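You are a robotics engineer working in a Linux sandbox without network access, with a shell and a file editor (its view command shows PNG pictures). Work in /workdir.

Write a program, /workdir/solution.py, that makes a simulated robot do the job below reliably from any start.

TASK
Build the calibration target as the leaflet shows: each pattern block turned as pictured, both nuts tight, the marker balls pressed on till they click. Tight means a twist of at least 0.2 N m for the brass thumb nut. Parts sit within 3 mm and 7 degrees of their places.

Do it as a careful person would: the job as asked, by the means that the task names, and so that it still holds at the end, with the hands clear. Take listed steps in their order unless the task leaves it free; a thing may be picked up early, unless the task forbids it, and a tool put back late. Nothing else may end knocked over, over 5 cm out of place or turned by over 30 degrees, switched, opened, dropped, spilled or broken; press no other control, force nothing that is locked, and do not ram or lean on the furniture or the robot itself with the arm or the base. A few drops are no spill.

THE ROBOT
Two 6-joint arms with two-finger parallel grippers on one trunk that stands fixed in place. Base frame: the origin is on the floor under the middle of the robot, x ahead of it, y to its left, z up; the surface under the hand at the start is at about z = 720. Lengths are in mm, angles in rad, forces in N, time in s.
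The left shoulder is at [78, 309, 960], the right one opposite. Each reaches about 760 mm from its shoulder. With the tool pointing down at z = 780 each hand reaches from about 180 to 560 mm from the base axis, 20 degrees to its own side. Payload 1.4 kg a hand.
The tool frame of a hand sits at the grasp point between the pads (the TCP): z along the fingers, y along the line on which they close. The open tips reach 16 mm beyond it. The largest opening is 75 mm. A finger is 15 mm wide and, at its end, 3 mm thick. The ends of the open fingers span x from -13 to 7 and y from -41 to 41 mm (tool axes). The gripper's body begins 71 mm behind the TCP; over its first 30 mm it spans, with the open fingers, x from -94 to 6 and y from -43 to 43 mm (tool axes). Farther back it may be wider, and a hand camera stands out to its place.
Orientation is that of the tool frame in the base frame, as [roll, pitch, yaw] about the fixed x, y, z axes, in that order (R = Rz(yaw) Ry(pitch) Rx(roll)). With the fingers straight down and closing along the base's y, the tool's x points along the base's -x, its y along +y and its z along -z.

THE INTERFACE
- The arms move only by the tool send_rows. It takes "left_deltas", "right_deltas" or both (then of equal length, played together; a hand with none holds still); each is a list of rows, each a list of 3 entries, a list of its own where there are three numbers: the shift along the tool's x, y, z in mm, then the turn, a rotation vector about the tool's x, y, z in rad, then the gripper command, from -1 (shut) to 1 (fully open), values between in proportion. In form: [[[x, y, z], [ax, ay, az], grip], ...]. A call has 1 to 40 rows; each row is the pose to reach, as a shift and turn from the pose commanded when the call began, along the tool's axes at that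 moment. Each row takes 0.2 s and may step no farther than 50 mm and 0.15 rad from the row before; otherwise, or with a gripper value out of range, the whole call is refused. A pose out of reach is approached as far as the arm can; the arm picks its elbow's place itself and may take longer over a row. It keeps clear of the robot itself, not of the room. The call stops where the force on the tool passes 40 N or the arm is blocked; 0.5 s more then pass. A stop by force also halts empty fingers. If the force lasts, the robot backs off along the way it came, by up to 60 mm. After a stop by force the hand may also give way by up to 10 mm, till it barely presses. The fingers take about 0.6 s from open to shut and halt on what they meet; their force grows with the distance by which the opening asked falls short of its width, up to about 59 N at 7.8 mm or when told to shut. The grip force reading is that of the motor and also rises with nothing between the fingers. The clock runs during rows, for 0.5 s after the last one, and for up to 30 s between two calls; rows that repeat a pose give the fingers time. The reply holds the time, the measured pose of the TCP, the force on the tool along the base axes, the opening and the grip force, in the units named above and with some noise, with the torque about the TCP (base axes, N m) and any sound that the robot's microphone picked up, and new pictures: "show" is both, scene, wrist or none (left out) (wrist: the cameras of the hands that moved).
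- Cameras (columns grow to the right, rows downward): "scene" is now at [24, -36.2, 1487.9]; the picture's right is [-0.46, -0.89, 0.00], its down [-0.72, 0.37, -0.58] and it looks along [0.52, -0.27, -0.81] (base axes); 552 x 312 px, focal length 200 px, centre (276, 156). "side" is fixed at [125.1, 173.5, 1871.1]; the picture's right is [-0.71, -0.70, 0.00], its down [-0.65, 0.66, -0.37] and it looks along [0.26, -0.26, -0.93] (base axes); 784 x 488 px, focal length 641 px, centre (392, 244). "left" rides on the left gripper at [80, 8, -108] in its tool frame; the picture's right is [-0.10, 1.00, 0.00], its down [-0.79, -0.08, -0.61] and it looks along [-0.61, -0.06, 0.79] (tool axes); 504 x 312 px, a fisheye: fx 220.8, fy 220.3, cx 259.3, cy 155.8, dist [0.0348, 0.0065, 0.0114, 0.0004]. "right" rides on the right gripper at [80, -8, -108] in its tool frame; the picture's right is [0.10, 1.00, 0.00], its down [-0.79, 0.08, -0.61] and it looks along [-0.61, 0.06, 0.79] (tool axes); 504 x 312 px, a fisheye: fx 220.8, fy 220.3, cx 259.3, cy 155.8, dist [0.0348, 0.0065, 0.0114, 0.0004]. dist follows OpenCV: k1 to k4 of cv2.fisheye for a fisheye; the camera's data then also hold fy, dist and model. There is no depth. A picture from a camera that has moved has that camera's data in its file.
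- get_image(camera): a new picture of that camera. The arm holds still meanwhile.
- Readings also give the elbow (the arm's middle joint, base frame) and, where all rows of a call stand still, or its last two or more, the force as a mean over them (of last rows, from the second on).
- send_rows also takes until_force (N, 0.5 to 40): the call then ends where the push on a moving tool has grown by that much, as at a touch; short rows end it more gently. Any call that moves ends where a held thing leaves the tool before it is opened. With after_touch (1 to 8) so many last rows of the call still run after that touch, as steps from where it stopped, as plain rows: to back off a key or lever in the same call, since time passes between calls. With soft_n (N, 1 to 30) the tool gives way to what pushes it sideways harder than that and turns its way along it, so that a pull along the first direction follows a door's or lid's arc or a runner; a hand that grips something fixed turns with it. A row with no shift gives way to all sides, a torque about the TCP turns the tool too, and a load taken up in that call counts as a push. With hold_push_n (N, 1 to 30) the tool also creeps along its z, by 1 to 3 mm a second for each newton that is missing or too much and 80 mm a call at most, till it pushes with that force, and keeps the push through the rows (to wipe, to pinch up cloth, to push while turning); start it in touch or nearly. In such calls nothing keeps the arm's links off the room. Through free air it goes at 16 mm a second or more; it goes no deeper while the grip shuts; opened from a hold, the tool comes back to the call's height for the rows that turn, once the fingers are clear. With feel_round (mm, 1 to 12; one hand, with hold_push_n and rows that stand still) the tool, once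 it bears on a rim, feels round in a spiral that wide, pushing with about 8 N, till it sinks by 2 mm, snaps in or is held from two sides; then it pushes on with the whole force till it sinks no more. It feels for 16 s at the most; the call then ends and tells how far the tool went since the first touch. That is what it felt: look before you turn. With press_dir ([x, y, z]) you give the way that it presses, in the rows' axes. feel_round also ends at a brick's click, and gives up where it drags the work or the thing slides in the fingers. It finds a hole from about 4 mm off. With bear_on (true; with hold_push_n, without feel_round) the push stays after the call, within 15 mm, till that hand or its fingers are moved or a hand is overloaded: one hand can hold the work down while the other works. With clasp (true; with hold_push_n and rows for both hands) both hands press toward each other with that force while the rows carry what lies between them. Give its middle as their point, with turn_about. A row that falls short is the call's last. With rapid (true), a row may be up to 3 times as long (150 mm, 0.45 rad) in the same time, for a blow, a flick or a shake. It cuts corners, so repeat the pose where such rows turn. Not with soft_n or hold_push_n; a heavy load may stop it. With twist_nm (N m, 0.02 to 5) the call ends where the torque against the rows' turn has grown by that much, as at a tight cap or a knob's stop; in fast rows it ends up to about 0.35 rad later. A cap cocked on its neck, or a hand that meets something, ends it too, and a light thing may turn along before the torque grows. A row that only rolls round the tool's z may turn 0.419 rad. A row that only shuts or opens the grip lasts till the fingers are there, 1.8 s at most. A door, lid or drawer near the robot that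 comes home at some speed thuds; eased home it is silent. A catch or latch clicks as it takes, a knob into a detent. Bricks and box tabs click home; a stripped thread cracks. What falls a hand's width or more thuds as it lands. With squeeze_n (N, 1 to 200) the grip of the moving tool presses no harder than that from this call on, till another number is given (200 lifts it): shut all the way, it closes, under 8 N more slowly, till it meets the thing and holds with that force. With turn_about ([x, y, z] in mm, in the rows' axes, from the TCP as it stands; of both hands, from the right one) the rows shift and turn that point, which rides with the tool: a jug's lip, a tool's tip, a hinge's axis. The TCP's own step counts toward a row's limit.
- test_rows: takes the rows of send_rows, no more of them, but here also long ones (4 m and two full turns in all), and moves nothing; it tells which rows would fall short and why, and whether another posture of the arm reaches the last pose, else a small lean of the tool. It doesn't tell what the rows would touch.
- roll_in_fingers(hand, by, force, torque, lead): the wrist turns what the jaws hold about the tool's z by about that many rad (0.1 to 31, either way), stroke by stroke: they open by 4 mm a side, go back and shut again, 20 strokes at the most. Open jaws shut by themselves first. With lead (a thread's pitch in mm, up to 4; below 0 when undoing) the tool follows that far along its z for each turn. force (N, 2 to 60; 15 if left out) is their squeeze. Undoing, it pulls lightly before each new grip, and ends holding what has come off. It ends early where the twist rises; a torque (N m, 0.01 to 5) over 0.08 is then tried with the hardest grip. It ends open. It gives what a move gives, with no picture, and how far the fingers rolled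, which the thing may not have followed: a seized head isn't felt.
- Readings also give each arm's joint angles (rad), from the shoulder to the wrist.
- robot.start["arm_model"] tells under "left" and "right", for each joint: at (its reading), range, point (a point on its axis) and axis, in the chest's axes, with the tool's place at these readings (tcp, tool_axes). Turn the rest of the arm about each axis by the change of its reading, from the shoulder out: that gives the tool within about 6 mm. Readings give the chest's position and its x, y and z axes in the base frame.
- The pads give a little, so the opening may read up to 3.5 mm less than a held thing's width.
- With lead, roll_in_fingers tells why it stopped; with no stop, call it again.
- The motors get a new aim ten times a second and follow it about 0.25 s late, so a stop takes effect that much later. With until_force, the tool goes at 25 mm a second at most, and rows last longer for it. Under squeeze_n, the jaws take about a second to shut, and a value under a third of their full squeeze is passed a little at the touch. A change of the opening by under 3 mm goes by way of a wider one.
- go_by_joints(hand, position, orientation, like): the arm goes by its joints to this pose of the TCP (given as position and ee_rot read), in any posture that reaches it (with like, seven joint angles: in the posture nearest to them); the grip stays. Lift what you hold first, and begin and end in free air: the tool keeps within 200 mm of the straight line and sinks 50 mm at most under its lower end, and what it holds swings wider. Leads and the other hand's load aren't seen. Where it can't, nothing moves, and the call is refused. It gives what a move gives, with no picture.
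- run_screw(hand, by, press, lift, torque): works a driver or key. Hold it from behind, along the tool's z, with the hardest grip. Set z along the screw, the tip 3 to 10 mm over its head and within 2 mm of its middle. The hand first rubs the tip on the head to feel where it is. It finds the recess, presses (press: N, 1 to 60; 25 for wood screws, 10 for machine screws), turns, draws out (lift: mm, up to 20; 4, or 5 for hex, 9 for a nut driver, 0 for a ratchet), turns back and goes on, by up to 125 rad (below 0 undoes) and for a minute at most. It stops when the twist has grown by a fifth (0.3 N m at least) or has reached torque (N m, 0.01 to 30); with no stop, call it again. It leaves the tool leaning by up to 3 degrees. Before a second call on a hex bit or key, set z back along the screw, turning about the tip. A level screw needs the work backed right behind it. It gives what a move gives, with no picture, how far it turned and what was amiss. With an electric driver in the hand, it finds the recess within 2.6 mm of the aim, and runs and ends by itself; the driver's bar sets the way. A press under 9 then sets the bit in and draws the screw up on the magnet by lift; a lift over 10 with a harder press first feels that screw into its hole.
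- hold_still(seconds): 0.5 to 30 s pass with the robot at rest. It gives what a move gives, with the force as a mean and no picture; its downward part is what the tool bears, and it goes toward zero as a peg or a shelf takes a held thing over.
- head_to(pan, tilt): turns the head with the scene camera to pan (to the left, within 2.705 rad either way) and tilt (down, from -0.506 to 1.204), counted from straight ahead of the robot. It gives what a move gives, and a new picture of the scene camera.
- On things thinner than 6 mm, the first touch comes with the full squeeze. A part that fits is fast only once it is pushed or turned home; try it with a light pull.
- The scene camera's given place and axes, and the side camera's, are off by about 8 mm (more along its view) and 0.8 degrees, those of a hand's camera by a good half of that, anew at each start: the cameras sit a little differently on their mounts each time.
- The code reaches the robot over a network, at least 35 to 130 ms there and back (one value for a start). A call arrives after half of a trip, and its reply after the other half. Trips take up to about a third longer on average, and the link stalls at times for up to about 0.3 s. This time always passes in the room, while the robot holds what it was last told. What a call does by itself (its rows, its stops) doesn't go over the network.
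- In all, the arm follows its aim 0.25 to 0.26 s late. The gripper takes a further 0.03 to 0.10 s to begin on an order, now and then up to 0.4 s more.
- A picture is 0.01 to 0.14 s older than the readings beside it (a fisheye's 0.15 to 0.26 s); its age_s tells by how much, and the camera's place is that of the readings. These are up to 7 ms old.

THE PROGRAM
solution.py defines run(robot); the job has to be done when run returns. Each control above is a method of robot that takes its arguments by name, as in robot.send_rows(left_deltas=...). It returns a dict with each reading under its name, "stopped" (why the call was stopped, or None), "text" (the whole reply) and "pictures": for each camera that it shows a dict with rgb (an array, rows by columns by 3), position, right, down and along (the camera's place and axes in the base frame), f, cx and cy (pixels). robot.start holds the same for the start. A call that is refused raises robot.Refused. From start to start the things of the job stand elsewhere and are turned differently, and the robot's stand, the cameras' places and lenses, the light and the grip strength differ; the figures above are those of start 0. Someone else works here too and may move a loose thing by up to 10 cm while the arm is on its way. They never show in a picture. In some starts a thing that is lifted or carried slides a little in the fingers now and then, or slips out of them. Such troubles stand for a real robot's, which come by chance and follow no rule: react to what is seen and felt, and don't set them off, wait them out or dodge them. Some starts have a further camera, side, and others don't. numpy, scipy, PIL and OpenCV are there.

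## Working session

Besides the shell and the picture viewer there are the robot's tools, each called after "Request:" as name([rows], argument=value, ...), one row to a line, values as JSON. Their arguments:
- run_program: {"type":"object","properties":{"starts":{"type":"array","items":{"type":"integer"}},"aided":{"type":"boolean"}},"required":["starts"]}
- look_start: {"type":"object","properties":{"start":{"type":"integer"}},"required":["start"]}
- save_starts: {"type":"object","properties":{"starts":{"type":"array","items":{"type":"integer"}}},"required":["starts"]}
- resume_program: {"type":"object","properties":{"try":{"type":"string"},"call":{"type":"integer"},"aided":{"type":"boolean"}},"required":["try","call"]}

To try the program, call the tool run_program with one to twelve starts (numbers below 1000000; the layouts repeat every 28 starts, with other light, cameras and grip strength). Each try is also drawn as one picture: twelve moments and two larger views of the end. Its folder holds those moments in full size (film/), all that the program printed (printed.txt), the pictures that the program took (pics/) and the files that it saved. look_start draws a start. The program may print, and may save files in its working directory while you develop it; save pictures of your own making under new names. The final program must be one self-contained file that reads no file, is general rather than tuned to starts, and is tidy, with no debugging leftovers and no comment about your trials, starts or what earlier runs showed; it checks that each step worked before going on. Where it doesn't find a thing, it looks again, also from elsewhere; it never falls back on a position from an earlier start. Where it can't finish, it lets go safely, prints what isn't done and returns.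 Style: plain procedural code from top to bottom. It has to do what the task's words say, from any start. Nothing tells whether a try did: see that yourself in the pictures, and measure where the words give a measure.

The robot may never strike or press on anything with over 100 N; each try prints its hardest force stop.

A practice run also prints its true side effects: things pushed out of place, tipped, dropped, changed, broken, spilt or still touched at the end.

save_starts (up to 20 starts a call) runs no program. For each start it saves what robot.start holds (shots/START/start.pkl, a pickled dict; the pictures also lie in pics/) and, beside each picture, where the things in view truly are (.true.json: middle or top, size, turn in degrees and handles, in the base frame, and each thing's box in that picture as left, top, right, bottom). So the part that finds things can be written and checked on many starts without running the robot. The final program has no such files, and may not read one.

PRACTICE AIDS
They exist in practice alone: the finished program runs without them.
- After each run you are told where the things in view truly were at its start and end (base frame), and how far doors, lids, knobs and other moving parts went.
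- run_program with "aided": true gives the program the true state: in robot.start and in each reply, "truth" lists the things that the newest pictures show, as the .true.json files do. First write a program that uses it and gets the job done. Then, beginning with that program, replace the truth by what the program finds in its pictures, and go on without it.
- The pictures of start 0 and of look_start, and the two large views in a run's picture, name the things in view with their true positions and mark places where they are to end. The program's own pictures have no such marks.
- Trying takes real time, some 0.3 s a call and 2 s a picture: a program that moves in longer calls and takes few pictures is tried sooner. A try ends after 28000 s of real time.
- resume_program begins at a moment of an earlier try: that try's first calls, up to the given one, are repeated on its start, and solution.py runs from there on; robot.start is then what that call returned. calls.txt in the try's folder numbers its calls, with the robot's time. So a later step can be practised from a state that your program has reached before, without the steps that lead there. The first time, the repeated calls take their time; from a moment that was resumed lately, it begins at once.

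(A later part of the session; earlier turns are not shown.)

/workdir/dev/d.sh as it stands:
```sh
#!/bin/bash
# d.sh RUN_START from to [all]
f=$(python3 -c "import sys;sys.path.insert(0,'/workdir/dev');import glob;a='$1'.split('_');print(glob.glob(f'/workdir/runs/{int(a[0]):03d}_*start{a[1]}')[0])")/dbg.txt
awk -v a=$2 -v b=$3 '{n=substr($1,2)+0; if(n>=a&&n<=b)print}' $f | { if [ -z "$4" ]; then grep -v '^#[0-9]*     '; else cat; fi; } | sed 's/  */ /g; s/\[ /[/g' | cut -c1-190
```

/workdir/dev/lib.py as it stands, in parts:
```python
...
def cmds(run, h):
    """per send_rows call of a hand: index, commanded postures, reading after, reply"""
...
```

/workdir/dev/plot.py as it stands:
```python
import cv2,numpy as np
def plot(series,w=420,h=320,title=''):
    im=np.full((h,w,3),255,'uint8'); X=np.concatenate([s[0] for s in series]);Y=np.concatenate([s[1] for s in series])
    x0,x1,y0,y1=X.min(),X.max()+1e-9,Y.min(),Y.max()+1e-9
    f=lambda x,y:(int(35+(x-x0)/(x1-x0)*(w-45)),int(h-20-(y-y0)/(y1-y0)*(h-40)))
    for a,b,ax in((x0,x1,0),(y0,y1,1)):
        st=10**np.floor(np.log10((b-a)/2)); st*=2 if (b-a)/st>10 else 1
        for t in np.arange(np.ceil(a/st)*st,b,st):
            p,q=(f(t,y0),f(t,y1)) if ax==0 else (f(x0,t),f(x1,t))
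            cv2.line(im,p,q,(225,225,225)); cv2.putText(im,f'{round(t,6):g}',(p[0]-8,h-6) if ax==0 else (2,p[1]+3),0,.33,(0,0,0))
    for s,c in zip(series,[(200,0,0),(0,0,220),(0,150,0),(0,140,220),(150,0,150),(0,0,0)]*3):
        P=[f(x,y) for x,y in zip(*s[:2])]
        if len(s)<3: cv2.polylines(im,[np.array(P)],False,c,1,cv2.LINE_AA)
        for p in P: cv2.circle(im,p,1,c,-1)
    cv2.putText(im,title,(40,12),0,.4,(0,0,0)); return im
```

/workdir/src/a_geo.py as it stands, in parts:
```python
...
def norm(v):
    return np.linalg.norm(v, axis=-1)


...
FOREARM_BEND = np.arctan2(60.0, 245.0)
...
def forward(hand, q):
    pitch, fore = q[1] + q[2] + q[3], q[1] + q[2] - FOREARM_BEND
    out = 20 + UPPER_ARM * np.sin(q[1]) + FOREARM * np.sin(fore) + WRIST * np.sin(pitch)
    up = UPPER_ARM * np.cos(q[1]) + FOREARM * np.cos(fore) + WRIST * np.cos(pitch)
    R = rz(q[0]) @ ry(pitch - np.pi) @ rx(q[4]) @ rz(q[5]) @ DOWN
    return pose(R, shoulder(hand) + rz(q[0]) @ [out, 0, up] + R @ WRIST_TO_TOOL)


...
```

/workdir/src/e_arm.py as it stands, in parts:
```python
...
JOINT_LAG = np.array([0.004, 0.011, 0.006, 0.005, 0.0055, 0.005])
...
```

Request:
run_program(starts=[3,4,5,8,12,15,16,18,20,22,25,27])

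```text
start 3: the program ran to its end; ended at 2508 s after 1566 calls; force stops 0; side effects: none; picture: runs/027_start3/film.png
truly, at the start (base frame, mm): green pattern block middle [411.0, -340.0, 732.0], turned -165.0 degrees; white pattern block middle [582.0, -414.0, 732.0], turned 79.0 degrees; orange pattern block middle [457.0, -462.0, 732.0], turned 144.0 degrees; purple pattern block middle [591.0, -292.0, 732.0], turned -97.0 degrees; yellow pattern block middle [362.0, -73.0, 732.0], turned 23.0 degrees; striped scale bar middle [303.0, -2.0, 727.0], turned -8.0 degrees; round bubble level middle [331.0, -270.0, 729.0], turned -114.0 degrees; blue marker post middle [522.0, 196.0, 773.0], turned -17.0 degrees; red marker post middle [553.0, 298.0, 761.0], turned -17.0 degrees; black marker post middle [491.0, 95.0, 786.0], turned -17.0 degrees; red marker post middle [537.0, 247.0, 761.0], turned -17.0 degrees; blue marker post middle [506.0, 145.0, 773.0], turned -17.0 degrees; brass thumb nut middle [294.0, -205.0, 728.0], turned -150.0 degrees; brass thumb nut middle [496.0, -329.0, 728.0], turned -143.0 degrees; marker ball middle [491.0, 316.0, 744.0], turned -17.0 degrees; marker ball middle [476.0, 265.0, 744.0], turned -17.0 degrees
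truly, at the end (base frame, mm): green pattern block middle [397.0, -33.0, 746.0], turned -90.0 degrees; white pattern block middle [488.0, -411.0, 736.0], turned 125.0 degrees; orange pattern block middle [465.0, -459.0, 736.0], turned 154.0 degrees; purple pattern block middle [398.0, -171.0, 746.0], turned -89.0 degrees; yellow pattern block middle [391.0, -400.0, 736.0], turned -63.0 degrees; striped scale bar middle [271.0, -38.0, 731.0], turned 89.0 degrees; round bubble level middle [519.0, -152.0, 743.0], turned -98.0 degrees; blue marker post middle [499.0, -20.0, 777.0], turned -30.0 degrees; red marker post middle [522.0, -64.0, 765.0], turned -59.0 degrees; black marker post middle [502.0, -108.0, 790.0], turned -27.0 degrees; red marker post middle [499.0, -190.0, 765.0], turned -61.0 degrees; blue marker post middle [523.0, -230.0, 777.0], turned -59.0 degrees; brass thumb nut middle [433.0, -36.0, 745.0], turned -161.0 degrees; brass thumb nut middle [496.0, -329.0, 728.0], turned -143.0 degrees; marker ball middle [499.0, -20.0, 829.0], turned -45.0 degrees; marker ball middle [502.0, -108.0, 854.0], turned -46.0 degrees
setback: the yellow block has moved
setback: the hand doesn't get to its place
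setback: the white bar has moved
GAVE UP the white bar isn't to be found
setback: the nut doesn't sit right
GAVE UP the brass nut isn't to be found
setback: the hand doesn't get to its place
setback: the hand doesn't get to its place
setback: the hand doesn't get to its place
setback: the hand doesn't get to its place
setback: the hand doesn't get to its place
setback: the hand doesn't get to its place
setback: the hand doesn't get to its place
setback: the hand doesn't get to its place
GAVE UP too many setbacks
setback: the hand doesn't get to its place
setback: the white block has moved
GAVE UP the white block isn't to be found
setback: the hand doesn't get to its place
setback: the hand doesn't get to its place
setback: the hand doesn't get to its place
setback: the hand doesn't get to its place
setback: the hand doesn't get to its place
setback: the orange block has moved
GAVE UP the orange block isn't to be found
setback: the hand doesn't get to its place
setback: the hand doesn't get to its place
setback: the hand doesn't get to its place
setback: the hand doesn't get to its place
setback: the yellow block has moved
GAVE UP the yellow block isn't to be found
setback: the hand doesn't get to its place
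setback: the hand doesn't get to its place
setback: the hand doesn't get to its place
setback: the hand doesn't get to its place
setback: the hand doesn't get to its place

start 4: the program ran to its end; ended at 1718 s after 938 calls; force stops 0; side effects: none; picture: runs/027_start4/film.png
truly, at the start (base frame, mm): green pattern block middle [584.0, -291.0, 732.0], turned 53.0 degrees; white pattern block middle [358.0, -146.0, 732.0], turned 163.0 degrees; orange pattern block middle [235.0, -343.0, 732.0], turned -14.0 degrees; purple pattern block middle [290.0, -198.0, 732.0], turned -48.0 degrees; yellow pattern block middle [596.0, -382.0, 732.0], turned -61.0 degrees; striped scale bar middle [285.0, 33.0, 727.0], turned -119.0 degrees; round bubble level middle [553.0, -208.0, 729.0], turned 26.0 degrees; blue marker post middle [574.0, 263.0, 773.0], turned -26.0 degrees; red marker post middle [621.0, 358.0, 761.0], turned -26.0 degrees; black marker post middle [527.0, 168.0, 786.0], turned -26.0 degrees; red marker post middle [598.0, 311.0, 761.0], turned -26.0 degrees; blue marker post middle [551.0, 216.0, 773.0], turned -26.0 degrees; brass thumb nut middle [397.0, -219.0, 728.0], turned 98.0 degrees; brass thumb nut middle [454.0, -247.0, 728.0], turned -102.0 degrees; marker ball middle [564.0, 387.0, 744.0], turned -26.0 degrees; marker ball middle [540.0, 339.0, 744.0], turned -26.0 degrees
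truly, at the end (base frame, mm): green pattern block middle [390.0, 77.0, 746.0], turned -92.0 degrees; white pattern block middle [387.0, 31.0, 746.0], turned -93.0 degrees; orange pattern block middle [385.0, -15.0, 746.0], turned -93.0 degrees; purple pattern block middle [383.0, -60.0, 746.0], turned -93.0 degrees; yellow pattern block middle [380.0, -106.0, 746.0], turned -93.0 degrees; striped scale bar middle [434.0, -18.0, 741.0], turned -93.0 degrees; round bubble level middle [504.0, -48.0, 743.0], turned 38.0 degrees; blue marker post middle [492.0, 84.0, 777.0], turned -48.0 degrees; red marker post middle [512.0, 39.0, 765.0], turned -63.0 degrees; black marker post middle [489.0, -4.0, 790.0], turned -48.0 degrees; red marker post middle [482.0, -86.0, 765.0], turned -78.0 degrees; blue marker post middle [503.0, -127.0, 777.0], turned -63.0 degrees; brass thumb nut middle [439.0, 71.0, 755.0], turned 98.0 degrees; brass thumb nut middle [430.0, -105.0, 755.0], turned -119.0 degrees; marker ball middle [492.0, 84.0, 829.0], turned -63.0 degrees; marker ball middle [503.0, -127.0, 829.0], turned -78.0 degrees

start 5: the program ran to its end; ended at 1641 s after 902 calls; force stops 0; side effects: none; picture: runs/027_start5/film.png
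truly, at the start (base frame, mm): green pattern block middle [300.0, -107.0, 732.0], turned -77.0 degrees; white pattern block middle [563.0, -428.0, 732.0], turned -67.0 degrees; orange pattern block middle [644.0, -432.0, 732.0], turned -80.0 degrees; purple pattern block middle [384.0, -349.0, 732.0], turned 168.0 degrees; yellow pattern block middle [667.0, -326.0, 732.0], turned -157.0 degrees; striped scale bar middle [339.0, 34.0, 727.0], turned 11.0 degrees; round bubble level middle [517.0, -293.0, 729.0], turned -111.0 degrees; blue marker post middle [504.0, 227.0, 773.0], turned 6.0 degrees; red marker post middle [494.0, 333.0, 761.0], turned 6.0 degrees; black marker post middle [515.0, 122.0, 786.0], turned 6.0 degrees; red marker post middle [499.0, 280.0, 761.0], turned 6.0 degrees; blue marker post middle [510.0, 175.0, 773.0], turned 6.0 degrees; brass thumb nut middle [325.0, -390.0, 728.0], turned -75.0 degrees; brass thumb nut middle [462.0, -216.0, 728.0], turned 120.0 degrees; marker ball middle [430.0, 326.0, 744.0], turned 6.0 degrees; marker ball middle [435.0, 273.0, 744.0], turned 6.0 degrees
truly, at the end (base frame, mm): green pattern block middle [389.0, 21.0, 746.0], turned -91.0 degrees; white pattern block middle [388.0, -25.0, 746.0], turned -91.0 degrees; orange pattern block middle [388.0, -70.0, 746.0], turned -91.0 degrees; purple pattern block middle [387.0, -117.0, 746.0], turned -91.0 degrees; yellow pattern block middle [386.0, -163.0, 746.0], turned -90.0 degrees; striped scale bar middle [438.0, -71.0, 741.0], turned -91.0 degrees; round bubble level middle [507.0, -100.0, 743.0], turned -81.0 degrees; blue marker post middle [490.0, 32.0, 777.0], turned -16.0 degrees; red marker post middle [486.0, -138.0, 765.0], turned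 -45.0 degrees; black marker post middle [491.0, -56.0, 790.0], turned -16.0 degrees; red marker post middle [512.0, -12.0, 765.0], turned -16.0 degrees; blue marker post middle [510.0, -178.0, 777.0], turned -46.0 degrees; brass thumb nut middle [436.0, -159.0, 755.0], turned -43.0 degrees; brass thumb nut middle [438.0, 16.0, 755.0], turned 120.0 degrees; marker ball middle [486.0, -138.0, 804.0], turned -45.0 degrees; marker ball middle [490.0, 32.0, 829.0], turned -16.0 degrees

start 8: the program ran to its end; ended at 1823 s after 982 calls; force stops 0; side effects: none; picture: runs/027_start8/film.png
truly, at the start (base frame, mm): green pattern block middle [394.0, -78.0, 732.0], turned 29.0 degrees; white pattern block middle [397.0, 62.0, 732.0], turned 7.0 degrees; orange pattern block middle [437.0, -305.0, 732.0], turned 78.0 degrees; purple pattern block middle [572.0, -408.0, 732.0], turned 113.0 degrees; yellow pattern block middle [569.0, -334.0, 732.0], turned -148.0 degrees; striped scale bar middle [455.0, -43.0, 727.0], turned -97.0 degrees; round bubble level middle [678.0, -384.0, 729.0], turned -127.0 degrees; blue marker post middle [416.0, 264.0, 773.0], turned 21.0 degrees; red marker post middle [378.0, 364.0, 761.0], turned 21.0 degrees; black marker post middle [454.0, 165.0, 786.0], turned 21.0 degrees; red marker post middle [397.0, 314.0, 761.0], turned 21.0 degrees; blue marker post middle [435.0, 215.0, 773.0], turned 21.0 degrees; brass thumb nut middle [567.0, -275.0, 728.0], turned -150.0 degrees; brass thumb nut middle [499.0, -249.0, 728.0], turned -82.0 degrees; marker ball middle [318.0, 341.0, 744.0], turned 21.0 degrees; marker ball middle [337.0, 291.0, 744.0], turned 21.0 degrees
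truly, at the end (base frame, mm): green pattern block middle [386.0, 54.0, 746.0], turned -89.0 degrees; white pattern block middle [387.0, 8.0, 746.0], turned -89.0 degrees; orange pattern block middle [387.0, -38.0, 746.0], turned -89.0 degrees; purple pattern block middle [387.0, -84.0, 746.0], turned -90.0 degrees; yellow pattern block middle [388.0, -129.0, 746.0], turned -89.0 degrees; striped scale bar middle [438.0, -37.0, 741.0], turned -89.0 degrees; round bubble level middle [508.0, -65.0, 743.0], turned -64.0 degrees; blue marker post middle [488.0, 67.0, 777.0], turned 0.0 degrees; red marker post middle [488.0, -103.0, 765.0], turned -30.0 degrees; black marker post middle [491.0, -21.0, 790.0], turned 0.0 degrees; red marker post middle [511.0, 24.0, 765.0], turned -15.0 degrees; blue marker post middle [512.0, -142.0, 777.0], turned -14.0 degrees; brass thumb nut middle [436.0, 51.0, 755.0], turned -125.0 degrees; brass thumb nut middle [438.0, -125.0, 755.0], turned -78.0 degrees; marker ball middle [491.0, -21.0, 854.0], turned -90.0 degrees; marker ball middle [511.0, 24.0, 804.0], turned 46.0 degrees
setback: the hand doesn't get to its place
setback: the ball doesn't show where it was
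GAVE UP the pearl ball isn't to be found

start 12: the program ran to its end; ended at 1834 s after 1037 calls; force stops 0; side effects: none; picture: runs/027_start12/film.png
truly, at the start (base frame, mm): green pattern block middle [315.0, -207.0, 732.0], turned 104.0 degrees; white pattern block middle [613.0, -278.0, 732.0], turned 11.0 degrees; orange pattern block middle [537.0, -229.0, 732.0], turned 101.0 degrees; purple pattern block middle [377.0, -108.0, 732.0], turned -76.0 degrees; yellow pattern block middle [456.0, -318.0, 732.0], turned 98.0 degrees; striped scale bar middle [283.0, 2.0, 727.0], turned -64.0 degrees; round bubble level middle [462.0, -231.0, 729.0], turned -120.0 degrees; blue marker post middle [428.0, 288.0, 773.0], turned 7.0 degrees; red marker post middle [415.0, 393.0, 761.0], turned 7.0 degrees; black marker post middle [442.0, 183.0, 786.0], turned 7.0 degrees; red marker post middle [422.0, 341.0, 761.0], turned 7.0 degrees; blue marker post middle [435.0, 235.0, 773.0], turned 7.0 degrees; brass thumb nut middle [624.0, -187.0, 728.0], turned -161.0 degrees; brass thumb nut middle [413.0, -47.0, 728.0], turned 79.0 degrees; marker ball middle [351.0, 385.0, 744.0], turned 7.0 degrees; marker ball middle [358.0, 332.0, 744.0], turned 7.0 degrees
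truly, at the end (base frame, mm): green pattern block middle [404.0, 81.0, 746.0], turned -91.0 degrees; white pattern block middle [403.0, 35.0, 746.0], turned -91.0 degrees; orange pattern block middle [403.0, -11.0, 746.0], turned -91.0 degrees; purple pattern block middle [403.0, -56.0, 746.0], turned -91.0 degrees; yellow pattern block middle [402.0, -103.0, 746.0], turned -91.0 degrees; striped scale bar middle [452.0, -12.0, 741.0], turned -91.0 degrees; round bubble level middle [523.0, -40.0, 743.0], turned -106.0 degrees; blue marker post middle [526.0, -118.0, 777.0], turned -31.0 degrees; red marker post middle [502.0, -78.0, 765.0], turned -46.0 degrees; black marker post middle [507.0, 4.0, 790.0], turned 0.0 degrees; red marker post middle [528.0, 48.0, 765.0], turned -31.0 degrees; blue marker post middle [506.0, 92.0, 777.0], turned -16.0 degrees; brass thumb nut middle [452.0, -99.0, 755.0], turned -164.0 degrees; brass thumb nut middle [454.0, 77.0, 755.0], turned 141.0 degrees; marker ball middle [507.0, 4.0, 854.0], turned -61.0 degrees; marker ball middle [502.0, -78.0, 804.0], turned -77.0 degrees

start 15: the program ran to its end; ended at 1993 s after 1113 calls; force stops 0; side effects: none; picture: runs/027_start15/film.png
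truly, at the start (base frame, mm): green pattern block middle [478.0, -461.0, 732.0], turned -13.0 degrees; white pattern block middle [409.0, -224.0, 732.0], turned -58.0 degrees; orange pattern block middle [471.0, -300.0, 732.0], turned -94.0 degrees; purple pattern block middle [333.0, -423.0, 732.0], turned -101.0 degrees; yellow pattern block middle [583.0, -291.0, 732.0], turned 157.0 degrees; striped scale bar middle [447.0, -56.0, 727.0], turned -92.0 degrees; round bubble level middle [345.0, -110.0, 729.0], turned -164.0 degrees; blue marker post middle [533.0, 219.0, 773.0], turned -32.0 degrees; red marker post middle [590.0, 308.0, 761.0], turned -32.0 degrees; black marker post middle [476.0, 129.0, 786.0], turned -32.0 degrees; red marker post middle [561.0, 264.0, 761.0], turned -32.0 degrees; blue marker post middle [505.0, 174.0, 773.0], turned -32.0 degrees; brass thumb nut middle [337.0, -45.0, 728.0], turned -107.0 degrees; brass thumb nut middle [394.0, -295.0, 728.0], turned 19.0 degrees; marker ball middle [536.0, 343.0, 744.0], turned -32.0 degrees; marker ball middle [507.0, 298.0, 744.0], turned -32.0 degrees
truly, at the end (base frame, mm): green pattern block middle [379.0, 33.0, 746.0], turned -93.0 degrees; white pattern block middle [377.0, -13.0, 746.0], turned -93.0 degrees; orange pattern block middle [375.0, -59.0, 746.0], turned -93.0 degrees; purple pattern block middle [373.0, -105.0, 746.0], turned -93.0 degrees; yellow pattern block middle [371.0, -151.0, 746.0], turned -93.0 degrees; striped scale bar middle [425.0, -61.0, 741.0], turned -93.0 degrees; round bubble level middle [493.0, -92.0, 743.0], turned -152.0 degrees; blue marker post middle [493.0, -171.0, 777.0], turned -93.0 degrees; red marker post middle [501.0,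 -5.0, 765.0], turned -63.0 degrees; black marker post middle [479.0, -48.0, 790.0], turned -48.0 degrees; red marker post middle [472.0, -130.0, 765.0], turned -78.0 degrees; blue marker post middle [481.0, 40.0, 777.0], turned -48.0 degrees; brass thumb nut middle [429.0, 26.0, 755.0], turned -128.0 degrees; brass thumb nut middle [421.0, -149.0, 755.0], turned 16.0 degrees; marker ball middle [472.0, -130.0, 804.0], turned -93.0 degrees; marker ball middle [481.0, 40.0, 829.0], turned -63.0 degrees
setback: the hand doesn't get to its place
setback: the hand doesn't get to its place
setback: the hand doesn't get to its place
setback: the hand doesn't get to its place

start 16: the program ran to its end; ended at 1773 s after 1003 calls; force stops 0; side effects: none; picture: runs/027_start16/film.png
truly, at the start (base frame, mm): green pattern block middle [282.0, -343.0, 732.0], turned 135.0 degrees; white pattern block middle [525.0, -190.0, 732.0], turned -70.0 degrees; orange pattern block middle [370.0, -27.0, 732.0], turned 94.0 degrees; purple pattern block middle [389.0, -203.0, 732.0], turned -165.0 degrees; yellow pattern block middle [466.0, -177.0, 732.0], turned -82.0 degrees; striped scale bar middle [264.0, 89.0, 727.0], turned -127.0 degrees; round bubble level middle [397.0, -281.0, 729.0], turned -137.0 degrees; blue marker post middle [541.0, 284.0, 773.0], turned -7.0 degrees; red marker post middle [554.0, 389.0, 761.0], turned -7.0 degrees; black marker post middle [529.0, 178.0, 786.0], turned -7.0 degrees; red marker post middle [547.0, 336.0, 761.0], turned -7.0 degrees; blue marker post middle [535.0, 231.0, 773.0], turned -7.0 degrees; brass thumb nut middle [613.0, -274.0, 728.0], turned 98.0 degrees; brass thumb nut middle [458.0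, -312.0, 728.0], turned -6.0 degrees; marker ball middle [490.0, 396.0, 744.0], turned -7.0 degrees; marker ball middle [484.0, 344.0, 744.0], turned -7.0 degrees
truly, at the end (base frame, mm): green pattern block middle [391.0, 87.0, 746.0], turned -91.0 degrees; white pattern block middle [390.0, 41.0, 746.0], turned -90.0 degrees; orange pattern block middle [389.0, -5.0, 746.0], turned -91.0 degrees; purple pattern block middle [388.0, -51.0, 746.0], turned -91.0 degrees; yellow pattern block middle [387.0, -97.0, 746.0], turned -91.0 degrees; striped scale bar middle [439.0, -7.0, 741.0], turned -91.0 degrees; round bubble level middle [509.0, -35.0, 743.0], turned -108.0 degrees; blue marker post middle [493.0, 97.0, 777.0], turned -32.0 degrees; red marker post middle [514.0, 52.0, 765.0], turned -46.0 degrees; black marker post middle [493.0, 9.0, 790.0], turned -16.0 degrees; red marker post middle [488.0, -73.0, 765.0], turned -61.0 degrees; blue marker post middle [511.0, -113.0, 777.0], turned -47.0 degrees; brass thumb nut middle [437.0, -94.0, 755.0], turned 66.0 degrees; brass thumb nut middle [440.0, 82.0, 755.0], turned 8.0 degrees; marker ball middle [488.0, -73.0, 804.0], turned -62.0 degrees; marker ball middle [493.0, 97.0, 829.0], turned -47.0 degrees
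setback: the nut doesn't go in

start 18: the program ran to its end; ended at 3252 s after 1971 calls; force stops 1, the hardest at 42 N; side effects: none; picture: runs/027_start18/film.png
truly, at the start (base frame, mm): green pattern block middle [366.0, -202.0, 732.0], turned -107.0 degrees; white pattern block middle [375.0, -477.0, 732.0], turned 72.0 degrees; orange pattern block middle [603.0, -327.0, 732.0], turned -80.0 degrees; purple pattern block middle [424.0, -395.0, 732.0], turned 126.0 degrees; yellow pattern block middle [632.0, -414.0, 732.0], turned 23.0 degrees; striped scale bar middle [463.0, -69.0, 727.0], turned -91.0 degrees; round bubble level middle [724.0, -335.0, 729.0], turned 1.0 degrees; blue marker post middle [510.0, 194.0, 773.0], turned -28.0 degrees; red marker post middle [560.0, 288.0, 761.0], turned -28.0 degrees; black marker post middle [460.0, 101.0, 786.0], turned -28.0 degrees; red marker post middle [535.0, 241.0, 761.0], turned -28.0 degrees; blue marker post middle [485.0, 148.0, 773.0], turned -28.0 degrees; brass thumb nut middle [448.0, -233.0, 728.0], turned -42.0 degrees; brass thumb nut middle [545.0, -353.0, 728.0], turned -48.0 degrees; marker ball middle [504.0, 318.0, 744.0], turned -28.0 degrees; marker ball middle [479.0, 271.0, 744.0], turned -28.0 degrees
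truly, at the end (base frame, mm): green pattern block middle [384.0, -41.0, 746.0], turned -91.0 degrees; white pattern block middle [383.0, -87.0, 746.0], turned -91.0 degrees; orange pattern block middle [382.0, -133.0, 746.0], turned -91.0 degrees; purple pattern block middle [417.0, -398.0, 732.0], turned 138.0 degrees; yellow pattern block middle [381.0, -225.0, 746.0], turned -91.0 degrees; striped scale bar middle [432.0, -133.0, 741.0], turned -91.0 degrees; round bubble level middle [724.0, -335.0, 729.0], turned 1.0 degrees; blue marker post middle [487.0, -31.0, 777.0], turned -46.0 degrees; red marker post middle [481.0, -201.0, 765.0], turned -77.0 degrees; black marker post middle [380.0, 76.0, 786.0], turned -33.0 degrees; red marker post middle [508.0, -76.0, 765.0], turned -61.0 degrees; blue marker post middle [505.0, -242.0, 777.0], turned -45.0 degrees; brass thumb nut middle [431.0, -222.0, 755.0], turned -71.0 degrees; brass thumb nut middle [435.0, -46.0, 755.0], turned -49.0 degrees; marker ball middle [487.0, -31.0, 829.0], turned -76.0 degrees; marker ball middle [438.0, 236.0, 744.0], turned -42.0 degrees
setback: the right hand was stopped
GAVE UP too many setbacks
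setback: the hand doesn't get to its place
setback: the hand doesn't get to its place
setback: the hand doesn't get to its place
setback: the hand doesn't get to its place
setback: the hand doesn't get to its place
setback: the orange block has moved
setback: the hand doesn't get to its place
setback: the hand doesn't get to its place
setback: the hand doesn't get to its place
setback: the hand doesn't get to its place
setback: the hand doesn't get to its place
setback: the hand doesn't get to its place
setback: the hand doesn't get to its place
setback: the hand doesn't get to its place
setback: the hand doesn't get to its place
setback: the hand doesn't get to its place
setback: the hand doesn't get to its place
setback: the hand doesn't get to its place
GAVE UP too many setbacks
setback: the hand doesn't get to its place
setback: the hand doesn't get to its place
setback: the hand doesn't get to its place
setback: the hand doesn't get to its place
setback: no way to grip the level
setback: no way to grip the level
setback: no way to grip the level
setback: no way to grip the level
setback: no way to grip the level
setback: no way to grip the level
setback: no way to grip the level
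setback: no way to grip the level
GAVE UP too many setbacks
setback: the hand doesn't get to its place
setback: the post doesn't show where it was
GAVE UP the black post isn't to be found
setback: the hand doesn't get to its place
setback: the hand doesn't get to its place
setback: the rack doesn't show where it was
setback: the pearl ball has moved
GAVE UP the pearl ball isn't to be found
setback: the rack doesn't show where it was

start 20: the program ran to its end; ended at 1913 s after 1057 calls; force stops 0; side effects: none; picture: runs/027_start20/film.png
truly, at the start (base frame, mm): green pattern block middle [484.0, -339.0, 732.0], turned -66.0 degrees; white pattern block middle [609.0, -259.0, 732.0], turned -104.0 degrees; orange pattern block middle [286.0, -229.0, 732.0], turned 169.0 degrees; purple pattern block middle [597.0, -413.0, 732.0], turned -88.0 degrees; yellow pattern block middle [279.0, -28.0, 732.0], turned 69.0 degrees; striped scale bar middle [402.0, -141.0, 727.0], turned -85.0 degrees; round bubble level middle [535.0, -243.0, 729.0], turned -97.0 degrees; blue marker post middle [438.0, 300.0, 773.0], turned 20.0 degrees; red marker post middle [402.0, 399.0, 761.0], turned 20.0 degrees; black marker post middle [474.0, 200.0, 786.0], turned 20.0 degrees; red marker post middle [420.0, 349.0, 761.0], turned 20.0 degrees; blue marker post middle [456.0, 250.0, 773.0], turned 20.0 degrees; brass thumb nut middle [368.0, -343.0, 728.0], turned -4.0 degrees; brass thumb nut middle [390.0, -292.0, 728.0], turned 88.0 degrees; marker ball middle [342.0, 378.0, 744.0], turned 20.0 degrees; marker ball middle [360.0, 328.0, 744.0], turned 20.0 degrees
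truly, at the end (base frame, mm): green pattern block middle [382.0, 67.0, 746.0], turned -91.0 degrees; white pattern block middle [381.0, 21.0, 746.0], turned -91.0 degrees; orange pattern block middle [380.0, -25.0, 746.0], turned -91.0 degrees; purple pattern block middle [379.0, -71.0, 746.0], turned -91.0 degrees; yellow pattern block middle [377.0, -116.0, 746.0], turned -92.0 degrees; striped scale bar middle [430.0, -25.0, 741.0], turned -92.0 degrees; round bubble level middle [499.0, -56.0, 743.0], turned -68.0 degrees; blue marker post middle [484.0, 76.0, 777.0], turned -17.0 degrees; red marker post middle [505.0, 32.0, 765.0], turned -33.0 degrees; black marker post middle [484.0, -12.0, 790.0], turned -2.0 degrees; red marker post middle [478.0, -93.0, 765.0], turned -33.0 degrees; blue marker post middle [501.0, -134.0, 777.0], turned -17.0 degrees; brass thumb nut middle [427.0, -114.0, 755.0], turned -3.0 degrees; brass thumb nut middle [432.0, 62.0, 755.0], turned 103.0 degrees; marker ball middle [478.0, -93.0, 804.0], turned -62.0 degrees; marker ball middle [501.0, -134.0, 829.0], turned -62.0 degrees
setback: the hand doesn't get to its place
setback: the hand doesn't get to its place
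setback: the hand doesn't get to its place
setback: the hand doesn't get to its place

start 22: the program ran to its end; ended at 2182 s after 1178 calls; force stops 0; side effects: none; picture: runs/027_start22/film.png
truly, at the start (base frame, mm): green pattern block middle [521.0, -368.0, 732.0], turned -153.0 degrees; white pattern block middle [383.0, -224.0, 732.0], turned 68.0 degrees; orange pattern block middle [331.0, 77.0, 732.0], turned 36.0 degrees; purple pattern block middle [487.0, -273.0, 732.0], turned -83.0 degrees; yellow pattern block middle [633.0, -257.0, 732.0], turned -115.0 degrees; striped scale bar middle [420.0, -10.0, 727.0], turned -93.0 degrees; round bubble level middle [620.0, -173.0, 729.0], turned 139.0 degrees; blue marker post middle [486.0, 303.0, 773.0], turned 29.0 degrees; red marker post middle [433.0, 395.0, 761.0], turned 29.0 degrees; black marker post middle [538.0, 210.0, 786.0], turned 29.0 degrees; red marker post middle [459.0, 349.0, 761.0], turned 29.0 degrees; blue marker post middle [512.0, 257.0, 773.0], turned 29.0 degrees; brass thumb nut middle [400.0, -280.0, 728.0], turned 116.0 degrees; brass thumb nut middle [414.0, -361.0, 728.0], turned 142.0 degrees; marker ball middle [378.0, 364.0, 744.0], turned 29.0 degrees; marker ball middle [404.0, 317.0, 744.0], turned 29.0 degrees
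truly, at the end (base frame, mm): green pattern block middle [387.0, 79.0, 746.0], turned -91.0 degrees; white pattern block middle [386.0, 33.0, 746.0], turned -91.0 degrees; orange pattern block middle [387.0, -13.0, 746.0], turned -91.0 degrees; purple pattern block middle [386.0, -59.0, 746.0], turned -90.0 degrees; yellow pattern block middle [386.0, -105.0, 746.0], turned -91.0 degrees; striped scale bar middle [436.0, -14.0, 741.0], turned -91.0 degrees; round bubble level middle [507.0, -42.0, 743.0], turned 154.0 degrees; blue marker post middle [509.0, -121.0, 777.0], turned -16.0 degrees; red marker post middle [511.0, 45.0, 765.0], turned -16.0 degrees; black marker post middle [490.0, 2.0, 790.0], turned 14.0 degrees; red marker post middle [486.0, -81.0, 765.0], turned -16.0 degrees; blue marker post middle [490.0, 90.0, 777.0], turned -2.0 degrees; brass thumb nut middle [435.0, -102.0, 755.0], turned 115.0 degrees; brass thumb nut middle [437.0, 74.0, 755.0], turned 175.0 degrees; marker ball middle [490.0, 2.0, 854.0], turned -15.0 degrees; marker ball middle [486.0, -81.0, 804.0], turned -16.0 degrees
setback: the white bar has moved
setback: the hand was stopped
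setback: the hand doesn't get to its place
setback: the hand doesn't get to its place
setback: the hand doesn't get to its place
setback: the hand doesn't get to its place
setback: the hand doesn't get to its place
setback: the hand doesn't get to its place
setback: the hand doesn't get to its place
setback: the hand doesn't get to its place
setback: the hand doesn't get to its place

start 25: the program ran to its end; ended at 1913 s after 1005 calls; force stops 0; side effects: none; picture: runs/027_start25/film.png
truly, at the start (base frame, mm): green pattern block middle [537.0, -183.0, 732.0], turned -63.0 degrees; white pattern block middle [463.0, -330.0, 732.0], turned 161.0 degrees; orange pattern block middle [550.0, -298.0, 732.0], turned -31.0 degrees; purple pattern block middle [383.0, -90.0, 732.0], turned 153.0 degrees; yellow pattern block middle [678.0, -137.0, 732.0], turned -64.0 degrees; striped scale bar middle [396.0, 70.0, 727.0], turned 74.0 degrees; round bubble level middle [680.0, -240.0, 729.0], turned 94.0 degrees; blue marker post middle [447.0, 348.0, 773.0], turned 7.0 degrees; red marker post middle [433.0, 454.0, 761.0], turned 7.0 degrees; black marker post middle [461.0, 243.0, 786.0], turned 7.0 degrees; red marker post middle [440.0, 401.0, 761.0], turned 7.0 degrees; blue marker post middle [454.0, 296.0, 773.0], turned 7.0 degrees; brass thumb nut middle [467.0, -109.0, 728.0], turned -108.0 degrees; brass thumb nut middle [446.0, -249.0, 728.0], turned 112.0 degrees; marker ball middle [370.0, 445.0, 744.0], turned 7.0 degrees; marker ball middle [377.0, 393.0, 744.0], turned 7.0 degrees
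truly, at the end (base frame, mm): green pattern block middle [385.0, 118.0, 746.0], turned -89.0 degrees; white pattern block middle [386.0, 72.0, 746.0], turned -89.0 degrees; orange pattern block middle [387.0, 26.0, 746.0], turned -90.0 degrees; purple pattern block middle [387.0, -20.0, 746.0], turned -89.0 degrees; yellow pattern block middle [388.0, -66.0, 746.0], turned -89.0 degrees; striped scale bar middle [436.0, 26.0, 741.0], turned 91.0 degrees; round bubble level middle [840.0, -241.0, 729.0], turned -110.0 degrees; blue marker post middle [487.0, 131.0, 777.0], turned -14.0 degrees; red marker post middle [509.0, 88.0, 765.0], turned -45.0 degrees; black marker post middle [490.0, 43.0, 790.0], turned -15.0 degrees; red marker post middle [488.0, -39.0, 765.0], turned -44.0 degrees; blue marker post middle [512.0, -78.0, 777.0], turned -29.0 degrees; brass thumb nut middle [435.0, 115.0, 755.0], turned -78.0 degrees; brass thumb nut middle [438.0, -61.0, 755.0], turned 109.0 degrees; marker ball middle [509.0, 88.0, 804.0], turned -45.0 degrees; marker ball middle [488.0, -39.0, 804.0], turned -59.0 degrees
setback: the hand doesn't get to its place
setback: the yellow block has moved
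setback: the grip missed the level
setback: the lime level has moved
setback: no way to grip the level
setback: no way to grip the level
setback: no way to grip the level
setback: no way to grip the level
setback: no way to grip the level
setback: no way to grip the level
GAVE UP too many setbacks

start 27: the program ran to its end; ended at 2738 s after 1648 calls; force stops 0; side effects: none; picture: runs/027_start27/film.png
truly, at the start (base frame, mm): green pattern block middle [451.0, -62.0, 732.0], turned 160.0 degrees; white pattern block middle [602.0, -353.0, 732.0], turned -55.0 degrees; orange pattern block middle [399.0, -131.0, 732.0], turned 11.0 degrees; purple pattern block middle [495.0, -340.0, 732.0], turned 128.0 degrees; yellow pattern block middle [490.0, -407.0, 732.0], turned -98.0 degrees; striped scale bar middle [294.0, -35.0, 727.0], turned 100.0 degrees; round bubble level middle [427.0, -248.0, 729.0], turned -33.0 degrees; blue marker post middle [545.0, 194.0, 773.0], turned -31.0 degrees; red marker post middle [600.0, 285.0, 761.0], turned -31.0 degrees; black marker post middle [491.0, 103.0, 786.0], turned -31.0 degrees; red marker post middle [573.0, 239.0, 761.0], turned -31.0 degrees; blue marker post middle [518.0, 148.0, 773.0], turned -31.0 degrees; brass thumb nut middle [484.0, -281.0, 728.0], turned 163.0 degrees; brass thumb nut middle [368.0, -230.0, 728.0], turned 144.0 degrees; marker ball middle [545.0, 318.0, 744.0], turned -31.0 degrees; marker ball middle [518.0, 272.0, 744.0], turned -31.0 degrees
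truly, at the end (base frame, mm): green pattern block middle [397.0, -41.0, 746.0], turned -91.0 degrees; white pattern block middle [394.0, -87.0, 746.0], turned -92.0 degrees; orange pattern block middle [393.0, -133.0, 746.0], turned -91.0 degrees; purple pattern block middle [391.0, -179.0, 746.0], turned -92.0 degrees; yellow pattern block middle [489.0, -409.0, 736.0], turned -98.0 degrees; striped scale bar middle [368.0, 34.0, 731.0], turned 84.0 degrees; round bubble level middle [513.0, -165.0, 743.0], turned -33.0 degrees; blue marker post middle [499.0, -32.0, 777.0], turned -47.0 degrees; red marker post middle [519.0, -77.0, 765.0], turned -78.0 degrees; black marker post middle [498.0, -120.0, 790.0], turned -46.0 degrees; red marker post middle [491.0, -202.0, 765.0], turned -77.0 degrees; blue marker post middle [514.0, -243.0, 777.0], turned -48.0 degrees; brass thumb nut middle [440.0, -222.0, 755.0], turned 178.0 degrees; brass thumb nut middle [432.0, -48.0, 744.0], turned 154.0 degrees; marker ball middle [498.0, -120.0, 854.0], turned -78.0 degrees; marker ball middle [499.0, -32.0, 829.0], turned -62.0 degrees
setback: the white bar has moved
setback: the hand doesn't get to its place
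setback: the white bar has moved
GAVE UP the white bar isn't to be found
setback: the hand doesn't get to its place
setback: the nut doesn't sit right
setback: no way to grip the nut
setback: no way to grip the nut
setback: no way to grip the nut
setback: no way to grip the nut
setback: no way to grip the nut
setback: no way to grip the nut
GAVE UP too many setbacks
setback: the hand doesn't get to its place
setback: the hand doesn't get to its place
setback: the hand doesn't get to its place
setback: the hand doesn't get to its place
setback: the hand doesn't get to its place
setback: the hand doesn't get to its place
setback: the grip missed the nut
setback: the hand doesn't get to its place
setback: the hand doesn't get to its place
setback: the yellow block has moved
GAVE UP the yellow block isn't to be found
setback: the hand doesn't get to its place
setback: the hand doesn't get to its place
setback: the hand doesn't get to its place
setback: the hand doesn't get to its place
setback: the hand doesn't get to its place
setback: the hand doesn't get to its place
setback: the hand doesn't get to its place
setback: the hand doesn't get to its place
setback: the hand doesn't get to its place
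setback: the hand doesn't get to its place
setback: the hand doesn't get to its place
setback: the hand doesn't get to its place
setback: the hand doesn't get to its place
GAVE UP too many setbacks
```

```bash
cd /workdir
dev/d.sh 27_20 0 9999 | grep -B8 "SETBACK" | cut -c1-90 | head -20; echo; dev/d.sh 27_3 0 9999 | grep -B7 "SETBACK the hand" | cut -c1-90 | head -26
```

```text
#145 sits 1.00/450 [0.5 0.8 -0.6 -0.1 0.6 0.1]
#145 MOVE nut brass right 0.29 tilt 25 [400.9 -286.2 0. ] -> [438.8 68.4 748.8] clock 277.
#151 grip miss [0.5 1.7 0.6]
#153 grip miss [1.5 -0.9 0.8]
#155 grip miss [1.6 -1.1 1.3]
#157 grip miss [0.1 -1. 1.9]
#160 grip miss [1.8 0.4 -2.2]
#162 grip miss [3.6 0.2 2.3]
#162 SETBACK the hand doesn't get to its place
--
#604 sits 1.00/107 [-0.2 0.1 -1.5 -0.6 1. 0.1]
#604 MOVE level lime right 0.26 tilt 25 [545.6 -238. 0. ] -> [507.4 -52.9 734.7] clock 121
#610 grip miss [0.9 2.1 -2. ]
#612 grip miss [2.1 1.6 2. ]
#615 grip miss [1.2 -0.5 -3.2]
#617 grip miss [2.2 -0.5 1.5]
#620 grip miss [1.8 -0.7 -2.2]
#622 grip miss [3.9 -0.2 2.7]
#622 SETBACK the hand doesn't get to its place
--

#91 MOVE level lime right 0.19 tilt 8 [319. -273.9 -0. ] -> [335. -334.3 720. ] clock 212.
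#97 grip miss [2.9 -0.5 0. ]
#99 grip miss [3.9 0.1 1.9]
#102 grip miss [1.8 0.1 -2.5]
#104 grip miss [3.6 0.3 1.6]
#107 grip miss [3.7 -1.2 -2.2]
#109 grip miss [4.1 -0.9 1.8]
#109 SETBACK the hand doesn't get to its place
--
#355 MOVE nut brass right 0.09 tilt 16 [484.3 -333.2 -0. ] -> [437.6 -212.5 748. ] clock 6
#361 grip miss [6.9 2.5 3.3]
#364 grip miss [8.2 1.8 3.3]
#367 grip miss [8.2 0.6 3.1]
#370 grip miss [7.5 0.3 1.8]
#373 grip miss [8.2 0.4 2.6]
#376 grip miss [8.2 0.4 2.3]
#376 SETBACK the hand doesn't get to its place
#377 MOVE nut brass right 0.08 tilt 16 [483.2 -330.3 -0. ] -> [435.8 -213.3 747.5] clock 7
#383 grip miss [7.9 2.7 4.1]
#386 grip miss [6.7 2.7 1.5]
#389 grip miss [7.5 2.6 2.3]
#392 grip miss [8. 1.1 2.4]
#395 grip miss [7.9 0.4 3. ]
#398 grip miss [7.7 0.5 2.1]
#398 SETBACK the hand doesn't get to its place
#399 MOVE nut brass right 0.08 tilt 16 [483. -330.3 -0. ] -> [435.6 -213.3 747.4] clock 73
```

```bash
cd /workdir; export OMP_NUM_THREADS=1 OPENBLAS_NUM_THREADS=1; cat dev/vw.py | head -20; cat > tmp/a.py <<'E'
exec(open('dev/lib.py').read())
for s in (3,18,27,20,22,4,5):
  run=f'27_{s}'
  for h in ('right','left'):
    C=cmds(run,h); A=[];B=[]; play=np.zeros(6); last=C[0][1][0]
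    for i,Q,q,r in C:
        for c in Q: play=np.clip(play+c-last,-JOINT_LAG,JOINT_LAG); last=c
        if len(Q)>8 and not r['stopped'] and r[h+'_grasp_force']<5 and forward(h,q)[2,3]>775 and norm(Q[-1]-Q[-3])<1e-6 and 'out of reach' not in r['text']:
            A.append(np.r_[play/JOINT_LAG,q]); B.append((q-Q[-1])*1e3)
    A=np.array(A);B=np.array(B); q=A[:,6:].T
    wrist=np.sin(q[1]+q[2]+q[3]); fore=np.sin(q[1]+q[2]-FOREARM_BEND)
    g=[np.ones(len(A)),(fore+.3*wrist+1.6*np.sin(q[1]))/2,fore+.3*wrist,wrist,np.sin(q[4]),np.ones(len(A))]
    out=[]
    for j in range(6):
        M=np.c_[-A[:,j],g[j]]; w=np.linalg.lstsq(M,B[:,j],rcond=None)[0]; out.append('%3.0f %3.0f (%.1f)'%(*w,np.std(B[:,j]-M@w)))
    print(s,h[0],len(A),' |'.join(out))
E
python3 tmp/a.py
```

```text
import pickle,cv2,numpy as np,sys,glob
def mont(ims,cols):
    h=max(i.shape[0] for i in ims);w=max(i.shape[1] for i in ims)
    rows=(len(ims)+cols-1)//cols
    M=np.zeros((h*rows,w*cols,3),np.uint8)
    for n,i in enumerate(ims):
        M[n//cols*h:n//cols*h+i.shape[0],n%cols*w:n%cols*w+i.shape[1]]=i
    return M
class Pic(dict):
    def __missing__(s,k):
        if k=='rgb': return cv2.imread(s['file'])[:,:,::-1].copy()
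        raise KeyError(k)
def load(run):
    d=folder(run); f=open(d+'/log.pkl','rb'); L=[]
    while True:
        try: e=pickle.load(f)
        except Exception: break
        if isinstance(e,list): return e
        L.append(e)
    for c in ('left','right','scene','side'):
3 r 185   4   2 (2.9) | 13  19 (8.3) |  7  -9 (7.9) |  2  48 (11.6) |  5  -6 (11.3) |  4   1 (5.0)
3 l 114   4   1 (1.6) | 12   5 (3.9) |  6  -3 (6.2) |  4  10 (4.9) |  3  -9 (2.8) |  5  -1 (2.9)
18 r 194   4   2 (4.0) | 12  19 (10.8) |  7 -20 (16.1) |  5  62 (20.0) |  5  -7 (9.6) |  3   5 (4.5)
18 l 91   4  -0 (2.6) | 12   8 (4.8) |  5  -2 (5.9) |  4  -1 (4.7) |  4  -9 (3.6) |  6   3 (3.8)
27 r 156   4   3 (3.3) | 15  14 (10.9) |  7  -4 (15.3) |  3  30 (16.4) |  2 -20 (10.3) |  4   5 (5.3)
27 l 86   3   1 (2.0) | 11  -2 (4.1) |  8   6 (6.7) |  6 -10 (6.4) |  5 -10 (2.8) |  4  -3 (3.4)
20 r 39   3   0 (1.7) | 11   0 (4.1) |  6   3 (5.4) |  4   1 (4.4) |  3  -8 (2.4) |  4   0 (3.1)
20 l 65   3   1 (1.8) | 11  -2 (4.0) |  8   4 (5.8) |  7   4 (6.4) |  5  -4 (3.1) |  3  -2 (2.6)
22 r 73   3  -1 (1.7) | 12   1 (3.9) |  7  -1 (5.2) |  4  26 (9.6) |  5  -2 (2.8) |  3   1 (2.9)
22 l 59   2   1 (1.7) | 11   2 (3.5) |  9   1 (4.3) |  7  -3 (5.0) |  4 -11 (2.6) |  5  -3 (2.7)
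4 r 44   2  -1 (2.1) | 11  -0 (3.3) |  6   2 (5.2) |  6   0 (4.3) |  5  -2 (2.7) |  5   1 (3.2)
4 l 64   3   0 (1.6) | 13  -0 (2.9) |  7   5 (4.9) |  6 -10 (5.1) |  3  -9 (2.7) |  4   1 (2.2)
5 r 49   3   0 (1.7) | 12   1 (4.6) |  5  -1 (6.2) |  5   2 (4.7) |  4  -1 (2.8) |  4   0 (2.8)
5 l 57   3   2 (2.0) | 12   3 (4.2) |  6   1 (4.7) |  7  -2 (4.2) |  3  -4 (3.2) |  5  -1 (3.1)
```

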